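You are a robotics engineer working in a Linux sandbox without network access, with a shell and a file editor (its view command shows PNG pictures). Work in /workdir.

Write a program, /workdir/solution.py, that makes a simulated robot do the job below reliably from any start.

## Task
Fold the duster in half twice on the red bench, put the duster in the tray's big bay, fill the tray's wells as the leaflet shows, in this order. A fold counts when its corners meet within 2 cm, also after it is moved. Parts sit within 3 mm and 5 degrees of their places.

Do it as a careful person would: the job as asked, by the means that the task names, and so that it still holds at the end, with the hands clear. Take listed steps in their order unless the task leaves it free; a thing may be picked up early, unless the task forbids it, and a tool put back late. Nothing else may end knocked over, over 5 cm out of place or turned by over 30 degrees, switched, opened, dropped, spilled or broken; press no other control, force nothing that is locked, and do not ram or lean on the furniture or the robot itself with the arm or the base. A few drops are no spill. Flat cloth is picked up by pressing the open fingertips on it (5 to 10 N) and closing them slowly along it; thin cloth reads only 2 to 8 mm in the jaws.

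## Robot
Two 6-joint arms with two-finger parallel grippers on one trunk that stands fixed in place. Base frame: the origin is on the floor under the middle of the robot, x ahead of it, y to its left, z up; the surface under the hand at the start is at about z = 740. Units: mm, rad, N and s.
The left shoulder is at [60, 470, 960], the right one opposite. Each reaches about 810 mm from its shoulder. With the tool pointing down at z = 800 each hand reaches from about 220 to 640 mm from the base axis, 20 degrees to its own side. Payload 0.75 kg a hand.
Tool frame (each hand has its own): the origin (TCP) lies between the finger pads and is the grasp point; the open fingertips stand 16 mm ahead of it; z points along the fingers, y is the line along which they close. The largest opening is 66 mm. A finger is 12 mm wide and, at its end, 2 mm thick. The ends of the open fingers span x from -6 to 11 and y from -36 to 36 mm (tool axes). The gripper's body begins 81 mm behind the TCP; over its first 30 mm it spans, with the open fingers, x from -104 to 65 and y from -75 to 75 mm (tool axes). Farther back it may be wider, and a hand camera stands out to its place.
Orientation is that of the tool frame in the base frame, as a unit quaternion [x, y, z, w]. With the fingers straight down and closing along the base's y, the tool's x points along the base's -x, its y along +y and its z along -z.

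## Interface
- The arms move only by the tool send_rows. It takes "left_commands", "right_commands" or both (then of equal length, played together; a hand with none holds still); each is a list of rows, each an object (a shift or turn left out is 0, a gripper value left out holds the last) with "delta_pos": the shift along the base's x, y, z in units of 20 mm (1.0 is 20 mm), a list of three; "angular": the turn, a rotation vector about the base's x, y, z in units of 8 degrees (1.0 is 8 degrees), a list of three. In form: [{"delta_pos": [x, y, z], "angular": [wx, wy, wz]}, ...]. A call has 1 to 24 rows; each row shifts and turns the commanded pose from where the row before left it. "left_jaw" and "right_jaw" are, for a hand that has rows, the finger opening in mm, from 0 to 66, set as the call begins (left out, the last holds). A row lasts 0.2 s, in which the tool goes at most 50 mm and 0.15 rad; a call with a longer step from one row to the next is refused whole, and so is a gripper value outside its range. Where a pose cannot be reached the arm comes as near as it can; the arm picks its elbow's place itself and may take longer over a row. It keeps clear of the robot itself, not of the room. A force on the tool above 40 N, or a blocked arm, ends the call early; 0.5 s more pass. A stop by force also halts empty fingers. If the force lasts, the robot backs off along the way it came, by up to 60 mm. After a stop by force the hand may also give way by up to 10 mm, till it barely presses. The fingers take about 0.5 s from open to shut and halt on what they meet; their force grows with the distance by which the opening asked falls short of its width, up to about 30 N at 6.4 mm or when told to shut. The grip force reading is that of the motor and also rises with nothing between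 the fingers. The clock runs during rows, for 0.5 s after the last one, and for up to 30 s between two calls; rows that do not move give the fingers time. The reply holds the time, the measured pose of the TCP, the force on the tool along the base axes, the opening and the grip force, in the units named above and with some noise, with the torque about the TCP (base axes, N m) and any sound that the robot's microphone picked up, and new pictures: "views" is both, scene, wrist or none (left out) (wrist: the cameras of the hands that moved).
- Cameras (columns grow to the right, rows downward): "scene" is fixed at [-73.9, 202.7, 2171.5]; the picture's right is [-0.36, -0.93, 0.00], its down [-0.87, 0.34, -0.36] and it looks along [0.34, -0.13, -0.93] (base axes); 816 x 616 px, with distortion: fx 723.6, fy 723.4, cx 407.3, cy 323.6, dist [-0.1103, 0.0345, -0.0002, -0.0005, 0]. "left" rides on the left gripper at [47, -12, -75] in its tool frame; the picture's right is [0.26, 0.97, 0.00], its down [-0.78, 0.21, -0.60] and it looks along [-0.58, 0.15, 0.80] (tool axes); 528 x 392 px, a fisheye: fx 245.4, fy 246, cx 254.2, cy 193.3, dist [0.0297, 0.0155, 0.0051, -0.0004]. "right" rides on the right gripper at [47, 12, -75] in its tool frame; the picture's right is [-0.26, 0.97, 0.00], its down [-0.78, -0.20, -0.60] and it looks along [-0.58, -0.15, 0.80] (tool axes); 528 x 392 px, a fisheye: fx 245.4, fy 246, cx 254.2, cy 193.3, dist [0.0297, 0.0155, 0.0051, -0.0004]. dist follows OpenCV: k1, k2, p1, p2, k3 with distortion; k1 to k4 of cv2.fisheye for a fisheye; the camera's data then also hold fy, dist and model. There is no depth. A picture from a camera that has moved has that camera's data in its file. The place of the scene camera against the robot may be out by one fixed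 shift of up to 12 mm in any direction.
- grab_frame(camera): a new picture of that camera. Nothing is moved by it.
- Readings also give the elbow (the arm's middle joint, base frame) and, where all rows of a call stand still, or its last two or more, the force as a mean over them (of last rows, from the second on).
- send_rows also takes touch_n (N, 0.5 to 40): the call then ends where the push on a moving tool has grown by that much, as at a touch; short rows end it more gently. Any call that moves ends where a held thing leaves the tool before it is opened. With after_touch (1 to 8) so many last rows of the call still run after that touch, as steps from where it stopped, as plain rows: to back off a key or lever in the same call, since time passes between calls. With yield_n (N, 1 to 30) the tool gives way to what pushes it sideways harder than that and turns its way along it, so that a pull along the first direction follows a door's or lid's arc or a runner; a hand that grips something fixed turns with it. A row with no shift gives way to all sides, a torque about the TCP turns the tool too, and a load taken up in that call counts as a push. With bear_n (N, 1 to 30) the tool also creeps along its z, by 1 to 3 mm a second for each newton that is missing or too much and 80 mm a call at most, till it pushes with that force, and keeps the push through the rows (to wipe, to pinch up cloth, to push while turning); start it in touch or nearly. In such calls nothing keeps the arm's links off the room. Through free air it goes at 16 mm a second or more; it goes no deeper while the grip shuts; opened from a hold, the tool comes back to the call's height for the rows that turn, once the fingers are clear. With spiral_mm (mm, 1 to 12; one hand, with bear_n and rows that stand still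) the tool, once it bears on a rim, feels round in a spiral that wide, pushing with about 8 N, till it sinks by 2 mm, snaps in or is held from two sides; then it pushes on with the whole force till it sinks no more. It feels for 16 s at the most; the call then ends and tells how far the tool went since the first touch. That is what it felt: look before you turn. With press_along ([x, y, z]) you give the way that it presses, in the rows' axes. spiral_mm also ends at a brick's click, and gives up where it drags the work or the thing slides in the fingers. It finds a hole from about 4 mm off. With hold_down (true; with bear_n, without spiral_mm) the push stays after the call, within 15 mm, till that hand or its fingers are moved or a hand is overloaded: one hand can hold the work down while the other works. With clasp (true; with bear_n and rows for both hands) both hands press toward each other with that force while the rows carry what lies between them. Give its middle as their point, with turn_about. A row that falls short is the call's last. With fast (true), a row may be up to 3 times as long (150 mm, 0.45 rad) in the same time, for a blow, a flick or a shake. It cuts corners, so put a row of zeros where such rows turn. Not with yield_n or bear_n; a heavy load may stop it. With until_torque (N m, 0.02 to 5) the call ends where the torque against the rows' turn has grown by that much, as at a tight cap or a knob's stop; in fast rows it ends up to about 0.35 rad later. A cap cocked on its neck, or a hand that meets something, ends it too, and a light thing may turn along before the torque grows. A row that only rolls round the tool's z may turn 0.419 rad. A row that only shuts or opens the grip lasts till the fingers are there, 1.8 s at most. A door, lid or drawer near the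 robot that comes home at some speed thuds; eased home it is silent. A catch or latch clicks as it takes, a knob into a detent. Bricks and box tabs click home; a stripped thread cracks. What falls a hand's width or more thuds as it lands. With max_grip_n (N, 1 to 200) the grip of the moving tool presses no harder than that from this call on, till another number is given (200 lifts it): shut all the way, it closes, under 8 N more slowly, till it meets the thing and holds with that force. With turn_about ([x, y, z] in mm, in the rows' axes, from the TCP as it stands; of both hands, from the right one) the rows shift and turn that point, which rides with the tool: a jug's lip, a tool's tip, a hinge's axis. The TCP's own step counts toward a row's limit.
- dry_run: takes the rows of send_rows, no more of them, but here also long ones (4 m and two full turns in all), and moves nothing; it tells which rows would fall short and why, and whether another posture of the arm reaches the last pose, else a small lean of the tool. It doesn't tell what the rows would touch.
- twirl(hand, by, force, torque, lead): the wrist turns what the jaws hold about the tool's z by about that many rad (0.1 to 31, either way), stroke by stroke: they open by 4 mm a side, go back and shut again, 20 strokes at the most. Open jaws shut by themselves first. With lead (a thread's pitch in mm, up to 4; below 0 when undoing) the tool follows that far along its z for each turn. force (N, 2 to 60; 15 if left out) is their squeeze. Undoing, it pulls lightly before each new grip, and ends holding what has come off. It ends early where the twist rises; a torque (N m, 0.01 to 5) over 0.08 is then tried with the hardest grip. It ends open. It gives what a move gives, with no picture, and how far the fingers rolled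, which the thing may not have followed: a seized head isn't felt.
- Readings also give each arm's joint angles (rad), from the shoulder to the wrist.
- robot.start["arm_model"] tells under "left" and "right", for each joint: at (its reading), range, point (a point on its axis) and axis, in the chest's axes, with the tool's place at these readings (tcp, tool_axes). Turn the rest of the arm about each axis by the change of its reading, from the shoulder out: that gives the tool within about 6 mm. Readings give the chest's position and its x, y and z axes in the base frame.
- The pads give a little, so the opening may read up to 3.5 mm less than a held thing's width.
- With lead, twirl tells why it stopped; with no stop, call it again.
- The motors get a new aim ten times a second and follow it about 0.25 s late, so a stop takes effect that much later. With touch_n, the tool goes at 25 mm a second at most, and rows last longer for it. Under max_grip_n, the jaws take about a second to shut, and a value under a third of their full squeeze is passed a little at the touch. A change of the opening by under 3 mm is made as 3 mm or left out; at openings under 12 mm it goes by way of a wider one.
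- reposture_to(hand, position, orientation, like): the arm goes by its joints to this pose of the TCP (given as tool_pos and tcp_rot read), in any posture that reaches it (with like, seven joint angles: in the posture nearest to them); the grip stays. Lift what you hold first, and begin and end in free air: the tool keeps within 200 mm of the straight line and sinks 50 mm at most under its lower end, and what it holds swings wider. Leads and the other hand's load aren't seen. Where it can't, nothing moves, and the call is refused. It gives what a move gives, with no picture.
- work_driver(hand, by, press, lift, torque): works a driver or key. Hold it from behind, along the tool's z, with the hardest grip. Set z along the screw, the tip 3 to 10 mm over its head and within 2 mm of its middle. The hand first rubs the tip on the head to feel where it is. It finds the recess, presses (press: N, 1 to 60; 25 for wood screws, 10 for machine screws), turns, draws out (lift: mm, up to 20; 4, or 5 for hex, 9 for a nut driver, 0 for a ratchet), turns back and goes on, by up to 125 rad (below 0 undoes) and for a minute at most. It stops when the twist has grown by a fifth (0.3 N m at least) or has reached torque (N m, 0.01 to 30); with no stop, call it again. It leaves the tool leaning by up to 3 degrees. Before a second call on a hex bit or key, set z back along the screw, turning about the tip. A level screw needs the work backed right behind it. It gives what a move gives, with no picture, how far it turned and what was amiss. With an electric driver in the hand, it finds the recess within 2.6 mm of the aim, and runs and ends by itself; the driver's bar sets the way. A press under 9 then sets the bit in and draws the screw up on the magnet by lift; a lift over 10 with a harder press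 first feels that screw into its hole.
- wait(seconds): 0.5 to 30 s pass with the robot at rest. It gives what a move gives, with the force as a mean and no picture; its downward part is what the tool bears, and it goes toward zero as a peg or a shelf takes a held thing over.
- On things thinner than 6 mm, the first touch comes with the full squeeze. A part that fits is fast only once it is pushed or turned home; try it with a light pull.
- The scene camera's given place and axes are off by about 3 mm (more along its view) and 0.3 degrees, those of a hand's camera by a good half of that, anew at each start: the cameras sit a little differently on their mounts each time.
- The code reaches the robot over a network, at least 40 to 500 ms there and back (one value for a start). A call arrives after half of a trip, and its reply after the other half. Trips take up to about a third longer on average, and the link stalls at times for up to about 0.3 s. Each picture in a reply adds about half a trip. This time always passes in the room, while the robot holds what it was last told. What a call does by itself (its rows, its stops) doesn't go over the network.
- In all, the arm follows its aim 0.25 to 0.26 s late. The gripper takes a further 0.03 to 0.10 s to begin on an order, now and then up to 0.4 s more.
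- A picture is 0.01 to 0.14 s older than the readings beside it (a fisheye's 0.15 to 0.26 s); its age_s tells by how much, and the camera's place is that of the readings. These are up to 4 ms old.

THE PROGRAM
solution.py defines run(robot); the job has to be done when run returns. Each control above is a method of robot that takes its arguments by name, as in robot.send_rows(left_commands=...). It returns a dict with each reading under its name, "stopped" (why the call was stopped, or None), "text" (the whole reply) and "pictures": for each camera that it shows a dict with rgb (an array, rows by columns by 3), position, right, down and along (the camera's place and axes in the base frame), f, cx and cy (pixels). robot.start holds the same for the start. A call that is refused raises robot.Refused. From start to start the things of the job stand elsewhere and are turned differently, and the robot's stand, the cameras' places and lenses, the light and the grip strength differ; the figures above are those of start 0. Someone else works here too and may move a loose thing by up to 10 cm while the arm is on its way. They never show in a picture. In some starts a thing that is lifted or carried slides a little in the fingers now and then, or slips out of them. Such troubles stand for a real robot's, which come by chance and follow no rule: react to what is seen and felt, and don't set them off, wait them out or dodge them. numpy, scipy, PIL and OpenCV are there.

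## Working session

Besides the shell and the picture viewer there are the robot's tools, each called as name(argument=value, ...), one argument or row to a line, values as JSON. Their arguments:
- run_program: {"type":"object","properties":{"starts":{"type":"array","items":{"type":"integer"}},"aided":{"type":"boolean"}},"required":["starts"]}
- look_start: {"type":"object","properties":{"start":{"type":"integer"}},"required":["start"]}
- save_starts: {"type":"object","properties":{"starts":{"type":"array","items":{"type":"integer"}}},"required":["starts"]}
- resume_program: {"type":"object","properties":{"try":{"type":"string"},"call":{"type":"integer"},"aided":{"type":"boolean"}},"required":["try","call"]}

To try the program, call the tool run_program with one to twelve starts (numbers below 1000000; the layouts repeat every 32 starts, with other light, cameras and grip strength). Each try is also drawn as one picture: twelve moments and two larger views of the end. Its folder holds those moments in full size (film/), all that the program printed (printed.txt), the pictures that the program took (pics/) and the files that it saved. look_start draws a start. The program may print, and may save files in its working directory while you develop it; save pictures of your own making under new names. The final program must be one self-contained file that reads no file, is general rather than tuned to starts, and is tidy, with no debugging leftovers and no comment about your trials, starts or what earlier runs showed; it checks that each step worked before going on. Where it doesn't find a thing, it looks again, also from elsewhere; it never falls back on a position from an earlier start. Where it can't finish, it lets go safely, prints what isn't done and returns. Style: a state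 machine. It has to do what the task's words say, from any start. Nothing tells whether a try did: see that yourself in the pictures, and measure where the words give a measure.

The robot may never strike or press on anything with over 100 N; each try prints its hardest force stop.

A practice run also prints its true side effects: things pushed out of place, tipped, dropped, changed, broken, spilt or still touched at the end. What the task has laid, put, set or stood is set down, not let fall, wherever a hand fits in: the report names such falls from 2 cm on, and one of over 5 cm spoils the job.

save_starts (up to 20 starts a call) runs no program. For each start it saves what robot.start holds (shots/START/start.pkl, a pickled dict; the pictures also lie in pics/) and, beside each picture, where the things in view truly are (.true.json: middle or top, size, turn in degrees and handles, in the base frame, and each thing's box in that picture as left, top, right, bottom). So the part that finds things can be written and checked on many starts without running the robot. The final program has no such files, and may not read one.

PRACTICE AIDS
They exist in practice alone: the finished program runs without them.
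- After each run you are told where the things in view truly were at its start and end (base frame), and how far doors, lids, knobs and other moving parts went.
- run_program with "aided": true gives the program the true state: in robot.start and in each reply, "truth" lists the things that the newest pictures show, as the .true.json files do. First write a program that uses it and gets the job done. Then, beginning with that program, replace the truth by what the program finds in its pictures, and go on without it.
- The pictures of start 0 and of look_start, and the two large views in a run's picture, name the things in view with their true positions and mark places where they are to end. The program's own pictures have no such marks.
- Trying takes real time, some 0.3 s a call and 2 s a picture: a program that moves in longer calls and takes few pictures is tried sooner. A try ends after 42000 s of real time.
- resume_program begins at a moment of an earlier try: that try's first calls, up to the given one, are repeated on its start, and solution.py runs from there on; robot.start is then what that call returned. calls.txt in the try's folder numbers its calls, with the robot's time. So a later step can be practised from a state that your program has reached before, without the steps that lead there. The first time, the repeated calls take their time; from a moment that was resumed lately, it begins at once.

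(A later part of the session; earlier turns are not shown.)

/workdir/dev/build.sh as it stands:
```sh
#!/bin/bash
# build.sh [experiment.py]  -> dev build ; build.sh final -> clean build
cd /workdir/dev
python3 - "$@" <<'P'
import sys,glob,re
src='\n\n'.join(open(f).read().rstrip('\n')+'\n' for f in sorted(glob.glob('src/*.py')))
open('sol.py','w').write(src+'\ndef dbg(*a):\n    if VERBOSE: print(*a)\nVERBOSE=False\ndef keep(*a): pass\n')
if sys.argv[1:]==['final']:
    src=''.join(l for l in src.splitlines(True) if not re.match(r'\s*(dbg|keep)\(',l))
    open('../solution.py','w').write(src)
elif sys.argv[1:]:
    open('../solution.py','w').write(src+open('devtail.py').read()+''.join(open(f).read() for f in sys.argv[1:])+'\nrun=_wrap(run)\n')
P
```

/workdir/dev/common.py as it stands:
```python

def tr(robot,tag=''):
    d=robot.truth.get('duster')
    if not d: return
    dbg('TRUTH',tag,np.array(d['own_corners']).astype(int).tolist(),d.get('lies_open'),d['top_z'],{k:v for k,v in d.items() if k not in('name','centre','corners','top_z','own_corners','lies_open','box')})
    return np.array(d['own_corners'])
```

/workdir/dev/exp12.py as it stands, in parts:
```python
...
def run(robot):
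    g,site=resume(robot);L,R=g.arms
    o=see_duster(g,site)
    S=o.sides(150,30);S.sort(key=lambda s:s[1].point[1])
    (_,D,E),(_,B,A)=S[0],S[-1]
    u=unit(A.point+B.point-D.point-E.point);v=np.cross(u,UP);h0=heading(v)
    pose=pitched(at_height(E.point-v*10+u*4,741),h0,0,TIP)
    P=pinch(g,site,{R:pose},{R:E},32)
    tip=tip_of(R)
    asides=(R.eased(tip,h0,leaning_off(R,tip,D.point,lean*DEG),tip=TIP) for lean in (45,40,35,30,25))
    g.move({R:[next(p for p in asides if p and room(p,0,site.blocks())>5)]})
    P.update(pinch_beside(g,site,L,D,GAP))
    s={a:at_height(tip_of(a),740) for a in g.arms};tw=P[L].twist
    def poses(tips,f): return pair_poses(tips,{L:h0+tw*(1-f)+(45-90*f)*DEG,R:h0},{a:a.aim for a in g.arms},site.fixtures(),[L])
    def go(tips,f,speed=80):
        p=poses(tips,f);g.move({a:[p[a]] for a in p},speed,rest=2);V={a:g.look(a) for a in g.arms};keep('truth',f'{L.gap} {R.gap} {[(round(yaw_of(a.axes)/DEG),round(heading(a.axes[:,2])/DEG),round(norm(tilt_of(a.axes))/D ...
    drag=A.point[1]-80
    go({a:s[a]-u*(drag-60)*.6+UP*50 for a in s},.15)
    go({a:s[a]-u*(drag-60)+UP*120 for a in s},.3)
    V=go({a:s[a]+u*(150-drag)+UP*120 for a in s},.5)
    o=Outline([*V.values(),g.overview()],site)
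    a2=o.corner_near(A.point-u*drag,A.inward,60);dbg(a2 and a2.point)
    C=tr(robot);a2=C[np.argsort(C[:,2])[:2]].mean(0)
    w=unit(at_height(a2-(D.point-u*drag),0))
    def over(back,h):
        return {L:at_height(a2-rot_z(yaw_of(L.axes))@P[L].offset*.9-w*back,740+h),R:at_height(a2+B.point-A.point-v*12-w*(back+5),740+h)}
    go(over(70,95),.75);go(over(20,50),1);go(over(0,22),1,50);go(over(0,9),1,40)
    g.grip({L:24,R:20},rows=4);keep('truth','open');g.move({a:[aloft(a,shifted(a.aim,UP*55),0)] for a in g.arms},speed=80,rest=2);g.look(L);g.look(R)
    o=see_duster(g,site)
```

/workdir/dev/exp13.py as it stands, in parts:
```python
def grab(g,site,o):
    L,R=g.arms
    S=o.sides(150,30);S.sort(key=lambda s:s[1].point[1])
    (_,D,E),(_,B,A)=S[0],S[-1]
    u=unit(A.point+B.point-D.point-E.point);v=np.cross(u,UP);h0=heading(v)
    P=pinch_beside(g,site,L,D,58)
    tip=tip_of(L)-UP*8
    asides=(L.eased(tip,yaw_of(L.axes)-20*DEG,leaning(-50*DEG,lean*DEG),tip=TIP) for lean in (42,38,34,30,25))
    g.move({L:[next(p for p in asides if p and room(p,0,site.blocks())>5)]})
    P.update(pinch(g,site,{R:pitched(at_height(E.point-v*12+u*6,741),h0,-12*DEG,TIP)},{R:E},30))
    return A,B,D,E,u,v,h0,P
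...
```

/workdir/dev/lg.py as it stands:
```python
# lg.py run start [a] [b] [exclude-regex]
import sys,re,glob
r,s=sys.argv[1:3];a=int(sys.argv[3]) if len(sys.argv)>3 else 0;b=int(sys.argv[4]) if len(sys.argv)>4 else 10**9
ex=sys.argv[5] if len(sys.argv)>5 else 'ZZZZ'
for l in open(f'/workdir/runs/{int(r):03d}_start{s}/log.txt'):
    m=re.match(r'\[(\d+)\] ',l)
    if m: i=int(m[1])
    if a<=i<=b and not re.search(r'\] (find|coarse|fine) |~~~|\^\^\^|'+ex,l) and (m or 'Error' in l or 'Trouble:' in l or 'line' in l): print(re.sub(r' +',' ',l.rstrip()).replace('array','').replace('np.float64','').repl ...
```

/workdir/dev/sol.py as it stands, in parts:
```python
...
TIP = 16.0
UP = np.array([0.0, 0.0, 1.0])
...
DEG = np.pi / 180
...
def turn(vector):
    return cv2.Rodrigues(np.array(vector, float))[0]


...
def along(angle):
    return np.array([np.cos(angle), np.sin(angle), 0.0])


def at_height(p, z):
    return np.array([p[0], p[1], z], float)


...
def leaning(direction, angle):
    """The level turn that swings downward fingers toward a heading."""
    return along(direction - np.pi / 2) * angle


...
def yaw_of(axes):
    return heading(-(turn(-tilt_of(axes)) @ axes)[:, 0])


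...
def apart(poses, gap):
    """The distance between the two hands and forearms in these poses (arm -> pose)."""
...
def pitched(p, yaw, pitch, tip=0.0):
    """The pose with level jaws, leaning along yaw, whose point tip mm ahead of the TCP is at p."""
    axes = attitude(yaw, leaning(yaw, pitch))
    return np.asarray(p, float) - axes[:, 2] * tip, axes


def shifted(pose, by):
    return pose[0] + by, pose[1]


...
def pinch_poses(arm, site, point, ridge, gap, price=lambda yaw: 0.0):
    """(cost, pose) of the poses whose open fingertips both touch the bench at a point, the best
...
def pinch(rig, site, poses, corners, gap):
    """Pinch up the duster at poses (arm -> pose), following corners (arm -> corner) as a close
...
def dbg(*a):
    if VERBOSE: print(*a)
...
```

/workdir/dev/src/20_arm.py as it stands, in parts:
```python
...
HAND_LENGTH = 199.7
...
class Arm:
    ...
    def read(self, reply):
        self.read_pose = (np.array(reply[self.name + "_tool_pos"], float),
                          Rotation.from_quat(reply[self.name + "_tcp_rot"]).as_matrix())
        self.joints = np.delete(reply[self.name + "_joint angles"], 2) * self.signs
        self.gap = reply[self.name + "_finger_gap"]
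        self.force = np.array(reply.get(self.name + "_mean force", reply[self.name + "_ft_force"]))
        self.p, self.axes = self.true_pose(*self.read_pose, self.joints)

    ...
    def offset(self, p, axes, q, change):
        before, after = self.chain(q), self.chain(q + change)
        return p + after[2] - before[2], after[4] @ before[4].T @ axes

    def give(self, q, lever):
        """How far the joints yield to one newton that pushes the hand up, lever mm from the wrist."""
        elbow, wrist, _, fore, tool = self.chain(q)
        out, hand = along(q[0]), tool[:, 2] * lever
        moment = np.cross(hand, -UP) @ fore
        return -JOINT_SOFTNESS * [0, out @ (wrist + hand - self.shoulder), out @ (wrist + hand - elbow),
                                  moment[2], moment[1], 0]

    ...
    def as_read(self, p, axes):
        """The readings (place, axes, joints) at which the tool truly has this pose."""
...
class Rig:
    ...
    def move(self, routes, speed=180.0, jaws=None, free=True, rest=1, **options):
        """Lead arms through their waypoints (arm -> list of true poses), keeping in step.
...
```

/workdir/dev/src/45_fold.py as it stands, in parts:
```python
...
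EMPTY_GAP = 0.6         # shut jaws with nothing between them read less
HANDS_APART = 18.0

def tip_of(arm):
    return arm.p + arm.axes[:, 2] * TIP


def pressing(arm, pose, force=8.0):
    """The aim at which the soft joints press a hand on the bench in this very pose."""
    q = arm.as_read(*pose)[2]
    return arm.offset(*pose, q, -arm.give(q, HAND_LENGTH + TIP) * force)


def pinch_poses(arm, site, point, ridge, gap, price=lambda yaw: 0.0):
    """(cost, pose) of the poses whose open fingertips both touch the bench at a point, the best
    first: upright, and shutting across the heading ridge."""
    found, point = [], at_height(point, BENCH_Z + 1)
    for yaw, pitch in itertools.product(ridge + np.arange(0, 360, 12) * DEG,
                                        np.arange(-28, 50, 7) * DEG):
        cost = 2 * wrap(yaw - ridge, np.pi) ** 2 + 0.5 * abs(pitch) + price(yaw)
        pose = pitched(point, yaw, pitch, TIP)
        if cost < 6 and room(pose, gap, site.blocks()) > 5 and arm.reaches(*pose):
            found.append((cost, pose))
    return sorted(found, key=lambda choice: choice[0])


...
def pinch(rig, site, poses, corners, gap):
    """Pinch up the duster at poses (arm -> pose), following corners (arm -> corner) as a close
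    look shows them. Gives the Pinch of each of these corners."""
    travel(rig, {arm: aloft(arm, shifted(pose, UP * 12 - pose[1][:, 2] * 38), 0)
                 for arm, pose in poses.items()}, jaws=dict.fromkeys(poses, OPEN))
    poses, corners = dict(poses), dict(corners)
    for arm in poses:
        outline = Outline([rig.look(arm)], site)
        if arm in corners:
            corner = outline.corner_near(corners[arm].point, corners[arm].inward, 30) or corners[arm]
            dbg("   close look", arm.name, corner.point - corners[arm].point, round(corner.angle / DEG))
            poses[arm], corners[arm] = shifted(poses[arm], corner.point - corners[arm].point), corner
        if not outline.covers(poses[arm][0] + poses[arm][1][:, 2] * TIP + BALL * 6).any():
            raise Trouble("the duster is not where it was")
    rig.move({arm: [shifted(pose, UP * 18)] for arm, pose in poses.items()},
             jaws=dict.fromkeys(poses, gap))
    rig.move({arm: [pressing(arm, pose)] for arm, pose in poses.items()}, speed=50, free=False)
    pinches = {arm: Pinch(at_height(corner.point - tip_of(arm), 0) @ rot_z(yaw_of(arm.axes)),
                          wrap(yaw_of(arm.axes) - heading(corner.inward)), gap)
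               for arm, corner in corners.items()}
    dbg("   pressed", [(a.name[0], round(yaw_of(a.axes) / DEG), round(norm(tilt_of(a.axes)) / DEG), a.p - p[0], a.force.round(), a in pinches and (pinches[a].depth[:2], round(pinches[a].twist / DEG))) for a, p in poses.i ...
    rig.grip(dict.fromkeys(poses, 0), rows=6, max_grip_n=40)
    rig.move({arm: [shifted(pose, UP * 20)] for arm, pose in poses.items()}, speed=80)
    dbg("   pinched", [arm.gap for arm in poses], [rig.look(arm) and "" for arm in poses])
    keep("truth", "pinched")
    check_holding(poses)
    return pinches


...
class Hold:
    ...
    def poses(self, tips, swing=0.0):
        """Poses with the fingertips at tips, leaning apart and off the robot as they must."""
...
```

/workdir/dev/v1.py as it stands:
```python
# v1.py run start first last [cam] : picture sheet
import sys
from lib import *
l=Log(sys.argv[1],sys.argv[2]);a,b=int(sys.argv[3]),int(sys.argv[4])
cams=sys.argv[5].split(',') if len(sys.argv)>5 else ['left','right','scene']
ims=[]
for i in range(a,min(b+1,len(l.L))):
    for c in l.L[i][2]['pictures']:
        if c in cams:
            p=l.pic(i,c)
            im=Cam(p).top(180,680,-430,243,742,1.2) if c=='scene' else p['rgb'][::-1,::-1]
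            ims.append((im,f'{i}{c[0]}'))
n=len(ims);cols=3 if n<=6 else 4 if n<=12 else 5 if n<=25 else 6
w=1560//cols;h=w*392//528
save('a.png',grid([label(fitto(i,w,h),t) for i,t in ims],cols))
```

```bash
cd /workdir/dev; python3 lg.py 26 26 6; python3 v1.py 26 26 6 100
```

```text
[8] roll -2 left -1.51 tq -0.21 F 10 z 739.9 right -2.09 tq -0.31 F 11 z 741.6
[10] roll -1 left -0.37 tq -0.15 F 6 z 739.4 right -1.11 tq -0.03 F 2 z 741.3
[12] roll -0.50 left -0.15 tq -0.16 F 3 z 739.4 right -0.49 tq -0.08 F 2 z 741.0
[14] roll 0 left 0.42 tq -0.12 F 4 z 739.4 right -0.07 tq -0.01 F 2 z 740.9
[16] roll 0.50 left 0.41 tq 0.09 F 2 z 739.7 right 0.37 tq 0.08 F 3 z 741.0
[18] roll 1 left 1.10 tq 0.04 F 4 z 739.9 right 1.27 tq 0.07 F 2 z 742.7
[20] roll 2 left 1.99 tq 0.05 F 2 z 740.2 right 2.10 tq -0.01 F 3 z 741.9
[22] close look left [-2.5 -2.5 0. ] 99
[23] close look right [ 1. -1.2 0. ] 95
[25] pressed [('l',-48,0,([-0.3,0.2,-0.6]),([-0.,1.,11.]),(([24.7,-0.8]),-2)),('r',43,0,([-0.9,-0.5,1.1]),([-0.,-1.,12.]),(([24.1,-1.6]),-4))]
[29] pinched [2.1,2.3] ['','']
[29] TRUTH pinched [[346,247,776],[355,247,763],[341,-50,768],[341,-46,754]] 0.43 [16. 15.]
[32] TRUTH up [[352,248,801],[361,248,788],[345,-50,792],[346,-46,779]] 0.40 [16. 14.]
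[38] TRUTH down [[326,246,755],[339,249,747],[334,-49,755],[332,-47,741]] 0.47 [16. 14.]
[40] close look left [1.1 2.4 0. ] 106
[41] close look right [-0.3 -0. 0. ] 79
[43] pressed [('l',-45,0,([-1.5,-0. ,-0.7]),([-5.,2.,8.]),(([21.3,-1.4]),-1)),('r',49,1,([-1. ,-2.2,-0.3]),([-2.,-4.,13.]),(([20. ,-1.3]),-1))]
[47] pinched [3.4,2.1] ['','']
[47] TRUTH pinched [[340,234,782],[342,236,765],[338,-48,770],[342,-41,754]] 0.40 [17. 18.]
[50] TRUTH up [[341,234,804],[343,236,787],[339,-46,798],[343,-38,781]] 0.38 [17. 19.]
[56] TRUTH down [[323,234,761],[336,243,743],[332,-47,758],[333,-41,741]] 0.46 [24. 18.]
[58] close look left [0.1 0.1 0. ] 73
[59] close look right [ 0.8 -1.8 0. ] 88
[61] pressed [('l',-36,1,([-2.9,2.2,-1.7]),([-1.,1.,8.]),(([18.7,1. ]),3)),('r',46,1,([-1.4,-2. ,-0.2]),([-4.,-6.,13.]),(([19.9,-0.6]),-1))]
[65] pinched [2.3,1.7] ['','']
[65] TRUTH pinched [[332,235,781],[339,233,764],[337,-47,766],[345,-35,752]] 0.41 [18. 20.]
[68] TRUTH up [[334,234,803],[341,231,786],[338,-43,793],[346,-32,779]] 0.39 [19. 20.]
[74] TRUTH down [[320,235,761],[334,244,745],[329,-47,752],[333,-39,741]] 0.45 [23. 14.]
```

View /workdir/tmp/a.png

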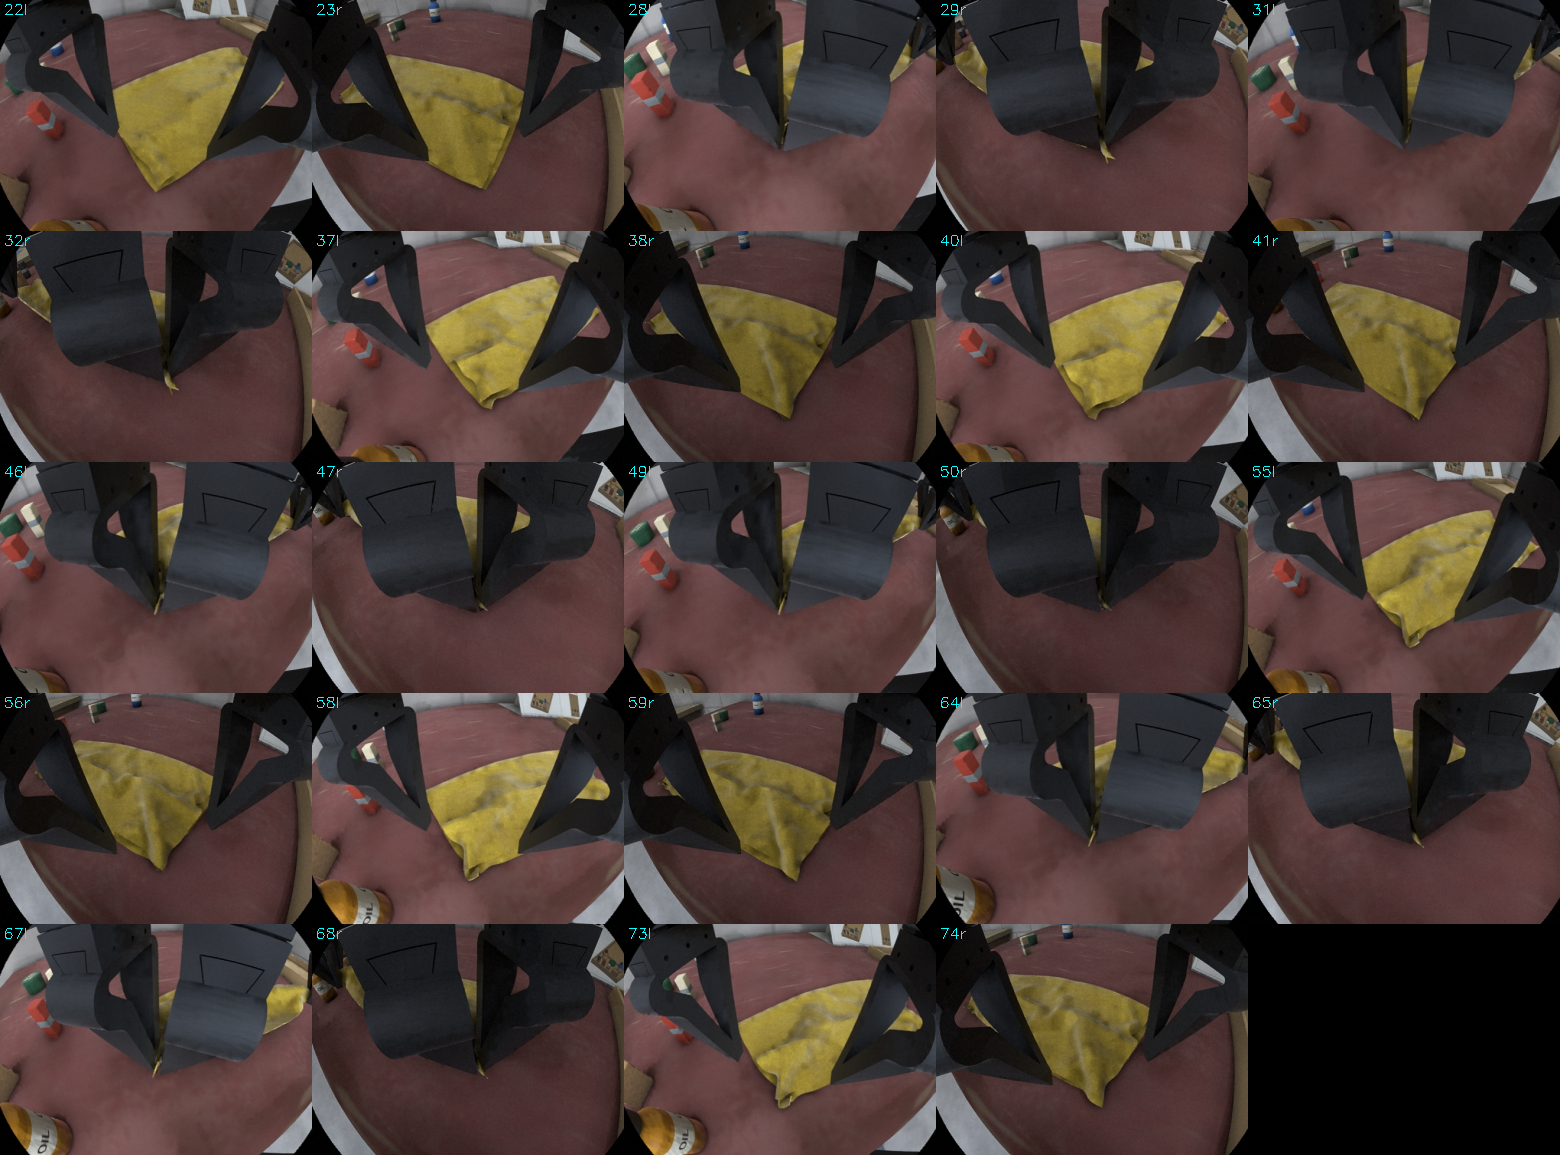

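```bash
cd /workdir/dev; python3 - <<'E'
s=open('exp13.py').read()
s=s.replace("    P.update(pinch(g,site,{R:pitched(at_height(E.point-v*12+u*6,741),h0,-12*DEG,TIP)},{R:E},30))","""    pose=next(p for _,p in pinch_poses(R,site,E.point-v*12+u*6,h0,30) if apart({R:p,L:L.aim},40)>15 and apart({R:shifted(p,UP*50),L:L.aim},66)>5)
    P.update(pinch(g,site,{R:pose},{R:E},30))""").replace("L,D,58)","L,D,52)")
open('exp13.py','w').write(s)
E
./build.sh common.py cal.py exp13.py
```

```text
(no output)
```

resume_program(
  try="024_start26",
  call=210,
  aided=true,
)

```text
start 26: the program ran to its end; ended at 450 s after 22 calls; force stops 0; side effects: care cloth is still touched; picture: runs/027_start26/film.png
truly, at the start (base frame, mm): duster middle [457.0, 16.0, 755.0], its own corners [[454.0, 121.0, 741.0], [462.0, 9.0, 741.0], [518.0, -122.0, 744.0], [423.0, 57.0, 741.0]], 24% lying open; red bench top [590.0, 0.0, 740.0], turned -90.0 degrees; tray's big bay top [531.0, -305.0, 748.0], turned -90.0 degrees; oil bottle middle [310.0, 277.0, 785.0], turned -172.0 degrees; beeswax tin middle [637.0, 425.0, 758.0], turned -25.0 degrees; soap bottle middle [734.0, 329.0, 785.0], turned 58.0 degrees; red filler stick middle [385.0, 264.0, 768.0], turned -122.0 degrees; cream filler stick middle [552.0, 263.0, 768.0], turned -63.0 degrees; cork rubber middle [392.0, 422.0, 765.0], turned -34.0 degrees; wooden kit tray middle [468.0, -305.0, 756.0], turned -90.0 degrees
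truly, at the end (base frame, mm): duster middle [406.0, 94.0, 744.0], its own corners [[325.0, 242.0, 741.0], [327.0, 239.0, 743.0], [330.0, -32.0, 755.0], [333.0, -34.0, 753.0]], 46% lying open; red bench top [590.0, 0.0, 740.0], turned -90.0 degrees; tray's big bay top [531.0, -305.0, 748.0], turned -90.0 degrees; oil bottle middle [320.0, 342.0, 785.0], turned -159.0 degrees; beeswax tin middle [637.0, 425.0, 758.0], turned -25.0 degrees; soap bottle middle [734.0, 329.0, 785.0], turned 58.0 degrees; black filler stick middle [449.0, 508.0, 768.0], turned 47.0 degrees; red filler stick middle [457.0, 343.0, 768.0], turned -109.0 degrees; cream filler stick middle [558.0, 343.0, 768.0], turned -13.0 degrees; cork rubber middle [392.0, 422.0, 765.0], turned -34.0 degrees; wooden kit tray middle [468.0, -305.0, 756.0], turned -90.0 degrees; kit leaflet middle [810.0, -304.0, 873.0], turned -92.0 degrees
m.name} hand does not hold the duster")
<run_path>.Trouble: the right hand does not hold the duster
```

```bash
cd /workdir/dev; python3 lg.py 27 26 6; python3 v1.py 27 26 6 100
```

```text
[7] close look left [ 1.7 -1.5 0. ] 98
[9] pressed [('l',43,0,([-0.6,0.2,-1. ]),([ 0.,-1.,10.]),(([23.1,-0.9]),-4))]
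[12] pinched [2.1] ['']
[12] TRUTH pinched [[322,242,741],[324,239,743],[339,-48,768],[340,-47,765]] 0.46 [4. 3.]
[15] close look right [-19.8 -16.2 0. ] 89
[17] pressed [('r',-60,7,([0.6,0.6,1.6]),([-8.,-6.,2.]),(([11.3,6.8]),-179))]
[20] pinched [0.0] ['']
[20] TRUTH pinched [[325,242,741],[327,239,743],[330,-32,755],[333,-34,753]] 0.46 [4. 4.]
[20] Traceback (most recent call last):
 File "solution.py",line 2073,in run
 File "solution.py",line 2114,in run
 File "solution.py",line 2110,in grab
 File "solution.py",line 1189,in pinch
 File "solution.py",line 1148,in check_holding
<run_path>.Trouble: the right hand does not hold the duster
```

View /workdir/tmp/a.png

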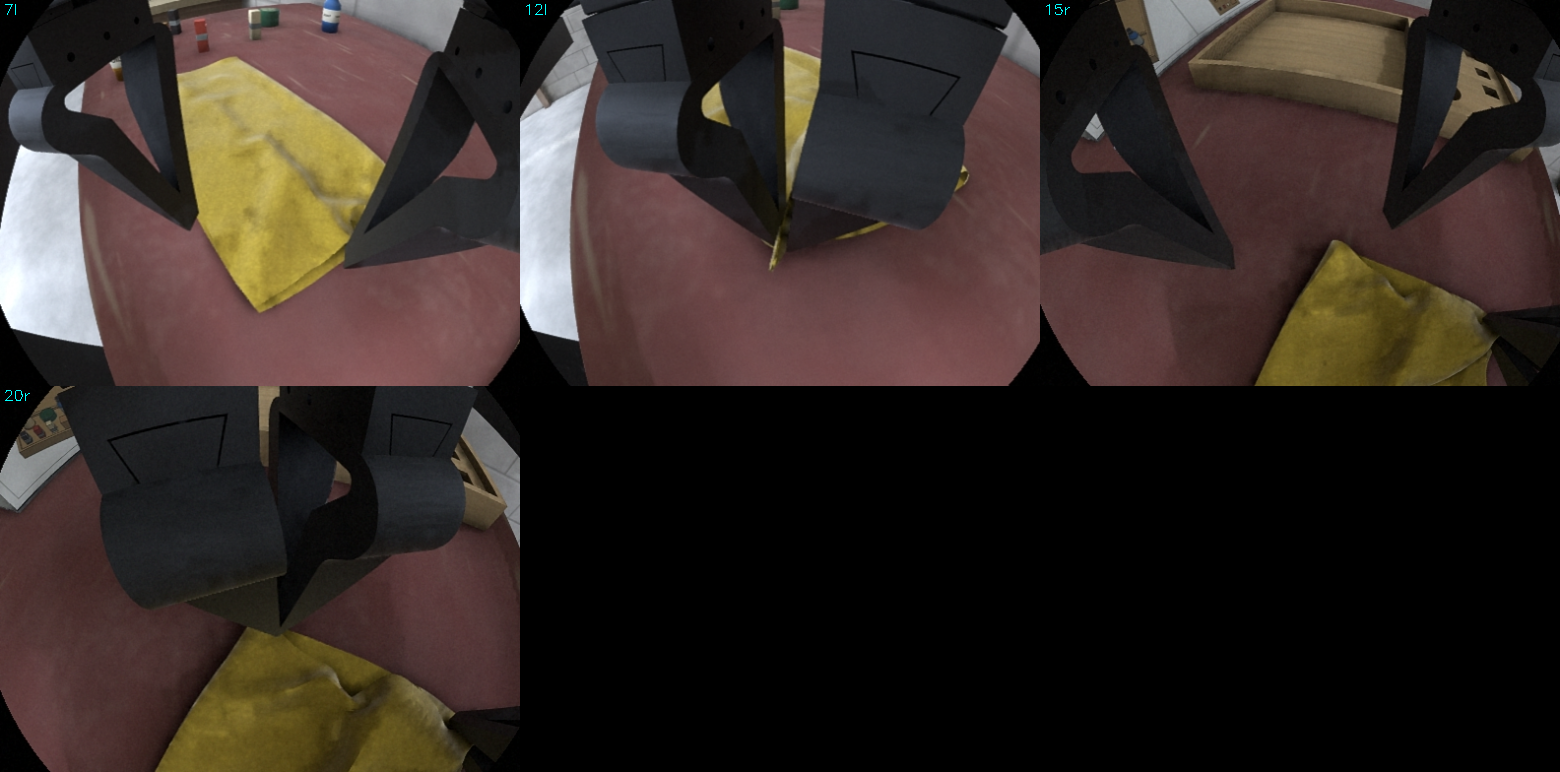

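```bash
cd /workdir/dev; python3 - <<'E'
p='src/45_fold.py';s=open(p).read()
a=s.index('def pressing(');b=s.index('def pinch_poses(')
s=s[:a]+'''def press(rig, poses):
    """Press fingertips on the bench in these poses (arm -> pose), keeping the jaws level."""
    def aim(arm, force):
        q = arm.as_read(*poses[arm])[2]
        p, axes = arm.offset(*poses[arm], q, -arm.give(q, HAND_LENGTH + TIP) * force)
        return p, turn(along(yaw_of(axes)) * rolls[arm]) @ axes

    forces, rolls = dict.fromkeys(poses, 7.0), dict.fromkeys(poses, 0.0)
    for _ in range(5):
        rig.move({arm: [aim(arm, force)] for arm, force in forces.items()}, speed=50, free=False, rest=2)
        dbg("   press", [(a.name[0], round(a.force[2]), round(a.axes[2, 1] / DEG, 1), round(tip_of(a)[2], 1)) for a in forces])
        forces = {arm: force + 3 * (arm.force[2] < PRESS_N) for arm, force in forces.items()
                  if arm.force[2] < PRESS_N or abs(arm.axes[2, 1]) > 0.45 * DEG}
        for arm in forces:
            rolls[arm] -= 0.8 * arm.axes[2, 1]
        if not forces:
            return


'''+s[b:]
s=s.replace("    rig.move({arm: [pressing(arm, pose)] for arm, pose in poses.items()}, speed=50, free=False)\n","    press(rig, poses)\n")
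s=s.replace("HANDS_APART = 18.0","PRESS_N = 8.5           # as read, with the joints' friction\nHANDS_APART = 18.0")
open(p,'w').write(s)
s=open('exp13.py').read()
s=s.replace("tip=tip_of(L)-UP*8","tip=at_height(tip_of(L)+[8,-10,0],762)").replace("yaw_of(L.axes)-20*DEG,leaning(-50*DEG","h0+25*DEG,leaning(-70*DEG").replace("E.point-v*12+u*6,h0,30)","E.point-v*14+u*8,h0,32)").replace("{R:E},30)","{R:E},32)")
open('exp13.py','w').write(s)
E
./build.sh common.py cal.py exp13.py
```

```text
(no output)
```

resume_program(
  try="024_start26",
  call=210,
  aided=true,
)

```text
start 26: the program ran to its end; ended at 456 s after 26 calls; force stops 0; side effects: care cloth is still touched; picture: runs/028_start26/film.png
truly, at the start (base frame, mm): duster middle [457.0, 16.0, 755.0], its own corners [[454.0, 121.0, 741.0], [462.0, 9.0, 741.0], [518.0, -122.0, 744.0], [423.0, 57.0, 741.0]], 24% lying open; red bench top [590.0, 0.0, 740.0], turned -90.0 degrees; tray's big bay top [531.0, -305.0, 748.0], turned -90.0 degrees; oil bottle middle [310.0, 277.0, 785.0], turned -172.0 degrees; beeswax tin middle [637.0, 425.0, 758.0], turned -25.0 degrees; soap bottle middle [734.0, 329.0, 785.0], turned 58.0 degrees; red filler stick middle [385.0, 264.0, 768.0], turned -122.0 degrees; cream filler stick middle [552.0, 263.0, 768.0], turned -63.0 degrees; cork rubber middle [392.0, 422.0, 765.0], turned -34.0 degrees; wooden kit tray middle [468.0, -305.0, 756.0], turned -90.0 degrees
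truly, at the end (base frame, mm): duster middle [407.0, 80.0, 745.0], its own corners [[328.0, 230.0, 741.0], [329.0, 226.0, 743.0], [339.0, -40.0, 778.0], [341.0, -44.0, 776.0]], 45% lying open; red bench top [590.0, 0.0, 740.0], turned -90.0 degrees; tray's big bay top [531.0, -305.0, 748.0], turned -90.0 degrees; oil bottle middle [320.0, 342.0, 785.0], turned -159.0 degrees; beeswax tin middle [637.0, 425.0, 758.0], turned -25.0 degrees; soap bottle middle [734.0, 329.0, 785.0], turned 58.0 degrees; black filler stick middle [449.0, 508.0, 768.0], turned 47.0 degrees; red filler stick middle [457.0, 343.0, 768.0], turned -109.0 degrees; cream filler stick middle [558.0, 343.0, 768.0], turned -13.0 degrees; cork rubber middle [392.0, 422.0, 765.0], turned -34.0 degrees; wooden kit tray middle [468.0, -305.0, 756.0], turned -90.0 degrees; kit leaflet middle [810.0, -304.0, 873.0], turned -92.0 degrees
m.name} hand does not hold the duster")
<run_path>.Trouble: the right hand does not hold the duster
```

```bash
cd /workdir/dev; python3 lg.py 28 26 6; python3 v1.py 28 26 12 100
```

```text
[7] close look left [ 2.7 -2.4 0. ] 101
[9] press [('l',10,(0.4),(740.0))]
[9] pressed [('l',43,0,([-0.5,0.2,-1. ]),([-5.,8.,10.]),(([23.2,-0.6]),-3))]
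[12] pinched [2.7] ['']
[12] TRUTH pinched [[322,241,741],[324,238,743],[338,-46,768],[340,-48,762]] 0.46 [4. 7.]
[15] close look right [-19.5 -22.6 0. ] 100
[17] press [('r',3,(-0.2),(743.3))]
[18] press [('r',6,(0.2),(742.9))]
[19] press [('r',8,(0.2),(742.9))]
[20] press [('r',7,(0.2),(742.9))]
[21] press [('r',11,(-0.2),(743.0))]
[21] pressed [('r',-60,21,([0.3,0.9,2. ]),([-7.,-6.,11.]),(([14.9,7. ]),178))]
[24] pinched [0.0] ['']
[24] TRUTH pinched [[328,230,741],[329,226,743],[339,-40,778],[341,-44,776]] 0.45 [5. 5.]
[24] Traceback (most recent call last):
 File "solution.py",line 2087,in run
 File "solution.py",line 2128,in run
 File "solution.py",line 2124,in grab
 File "solution.py",line 1203,in pinch
 File "solution.py",line 1162,in check_holding
<run_path>.Trouble: the right hand does not hold the duster
```

View /workdir/tmp/a.png

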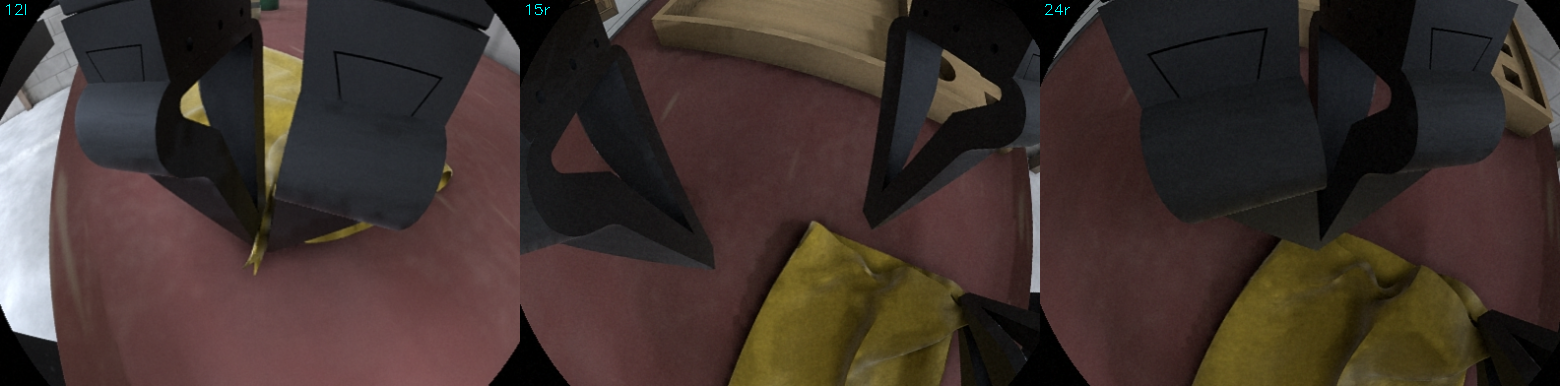

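```bash
cd /workdir/dev; ls -la . src; cat build.sh; wc -l src/*.py
```

```text
.:
total 13892
drwxr-xr-x 3 agent agent     4096 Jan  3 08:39 .
drwxr-xr-x 8 agent agent     4096 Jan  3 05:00 ..
-rw-r--r-- 1 agent agent     1535 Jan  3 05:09 a1.py
-rw-r--r-- 1 agent agent     1143 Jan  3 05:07 a2.py
-rwxr-xr-x 1 agent agent      654 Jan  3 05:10 build.sh
-rw-r--r-- 1 agent agent     1924 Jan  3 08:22 cal.py
-rw-r--r-- 1 agent agent     1401 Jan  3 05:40 cl.py
-rw-r--r-- 1 agent agent      319 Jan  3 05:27 common.py
-rw-r--r-- 1 agent agent     2399 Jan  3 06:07 devtail.py
-rw-r--r-- 1 agent agent     1503 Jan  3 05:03 exp1.py
-rw-r--r-- 1 agent agent     1667 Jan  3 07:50 exp10.py
-rw-r--r-- 1 agent agent     1013 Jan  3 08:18 exp11.py
-rw-r--r-- 1 agent agent     1870 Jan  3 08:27 exp12.py
-rw-r--r-- 1 agent agent     2218 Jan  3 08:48 exp13.py
-rw-r--r-- 1 agent agent     1466 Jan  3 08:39 exp14.py
-rw-r--r-- 1 agent agent     1470 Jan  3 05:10 exp2.py
-rw-r--r-- 1 agent agent     1474 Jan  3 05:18 exp3.py
-rw-r--r-- 1 agent agent     4093 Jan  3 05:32 exp4.py
-rw-r--r-- 1 agent agent     1530 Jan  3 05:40 exp5.py
-rw-r--r-- 1 agent agent      963 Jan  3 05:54 exp6.py
-rw-r--r-- 1 agent agent     1405 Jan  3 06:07 exp7.py
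-rw-r--r-- 1 agent agent      312 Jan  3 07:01 exp8.py
-rw-r--r-- 1 agent agent      975 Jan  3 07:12 exp9.py
-rw-r--r-- 1 agent agent     1217 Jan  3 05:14 fing.py
-rw-r--r-- 1 agent agent     4778 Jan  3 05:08 fit.py
-rw-r--r-- 1 agent agent     1106 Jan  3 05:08 fit2.py
-rw-r--r-- 1 agent agent     2064 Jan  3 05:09 fit3.py
-rw-r--r-- 1 agent agent      256 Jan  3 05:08 g.npy
-rw-r--r-- 1 agent agent     1364 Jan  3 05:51 h1.py
-rw-r--r-- 1 agent agent      617 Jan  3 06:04 j1.py
-rw-r--r-- 1 agent agent     1737 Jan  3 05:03 kin.py
-rw-r--r-- 1 agent agent      564 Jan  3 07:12 lane.py
-rw-r--r-- 1 agent agent      577 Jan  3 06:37 lg.py
-rw-r--r-- 1 agent agent     4028 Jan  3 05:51 lib.py
-rw-r--r-- 1 agent agent      889 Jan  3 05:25 m1.py
-rw-r--r-- 1 agent agent      510 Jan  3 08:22 mkcal.py
-rw-r--r-- 1 agent agent     1102 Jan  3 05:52 p1.py
-rw-r--r-- 1 agent agent     1586 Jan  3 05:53 p2.py
-rw-r--r-- 1 agent agent      779 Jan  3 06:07 p3.py
-rw-r--r-- 1 agent agent 13917176 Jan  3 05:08 poses.pkl
-rw-r--r-- 1 agent agent      617 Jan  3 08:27 q1.py
-rw-r--r-- 1 agent agent      399 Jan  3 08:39 q2.py
-rw-r--r-- 1 agent agent    96094 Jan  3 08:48 sol.py
drwxr-xr-x 2 agent agent     4096 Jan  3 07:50 src
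-rw-r--r-- 1 agent agent     1060 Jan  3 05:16 t1.py
-rw-r--r-- 1 agent agent     1476 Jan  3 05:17 t2.py
-rw-r--r-- 1 agent agent      646 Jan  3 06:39 t3.py
-rw-r--r-- 1 agent agent     1086 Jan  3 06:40 t4.py
-rw-r--r-- 1 agent agent      641 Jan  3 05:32 v1.py
-rw-r--r-- 1 agent agent      915 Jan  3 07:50 v2.py
-rw-r--r-- 1 agent agent      806 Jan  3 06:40 v3.py
-rw-r--r-- 1 agent agent      379 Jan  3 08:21 v4.py

src:
total 132
drwxr-xr-x 2 agent agent  4096 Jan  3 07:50 .
drwxr-xr-x 3 agent agent  4096 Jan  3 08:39 ..
-rw-r--r-- 1 agent agent  1370 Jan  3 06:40 00_head.py
-rw-r--r-- 1 agent agent  4860 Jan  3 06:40 10_geom.py
-rw-r--r-- 1 agent agent 12583 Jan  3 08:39 20_arm.py
-rw-r--r-- 1 agent agent  2540 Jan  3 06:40 25_mask.py
-rw-r--r-- 1 agent agent  5714 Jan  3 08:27 27_room.py
-rw-r--r-- 1 agent agent 10950 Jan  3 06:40 30_world.py
-rw-r--r-- 1 agent agent  4161 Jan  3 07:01 35_survey.py
-rw-r--r-- 1 agent agent  6782 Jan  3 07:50 40_cloth.py
-rw-r--r-- 1 agent agent 21346 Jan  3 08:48 45_fold.py
-rw-r--r-- 1 agent agent 12760 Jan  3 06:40 50_shapes.py
-rw-r--r-- 1 agent agent 12935 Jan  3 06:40 55_parts.py
#!/bin/bash
# build.sh [experiment.py]  -> dev build ; build.sh final -> clean build
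cd /workdir/dev
python3 - "$@" <<'P'
import sys,glob,re
src='\n\n'.join(open(f).read().rstrip('\n')+'\n' for f in sorted(glob.glob('src/*.py')))
open('sol.py','w').write(src+'\ndef dbg(*a):\n    if VERBOSE: print(*a)\nVERBOSE=False\ndef keep(*a): pass\n')
if sys.argv[1:]==['final']:
    src=''.join(l for l in src.splitlines(True) if not re.match(r'\s*(dbg|keep)\(',l))
    open('../solution.py','w').write(src)
elif sys.argv[1:]:
    open('../solution.py','w').write(src+open('devtail.py').read()+''.join(open(f).read() for f in sys.argv[1:])+'\nrun=_wrap(run)\n')
P
   45 src/00_head.py
  143 src/10_geom.py
  264 src/20_arm.py
   58 src/25_mask.py
  128 src/27_room.py
  240 src/30_world.py
   87 src/35_survey.py
  131 src/40_cloth.py
  405 src/45_fold.py
  268 src/50_shapes.py
  266 src/55_parts.py
 2035 total
```

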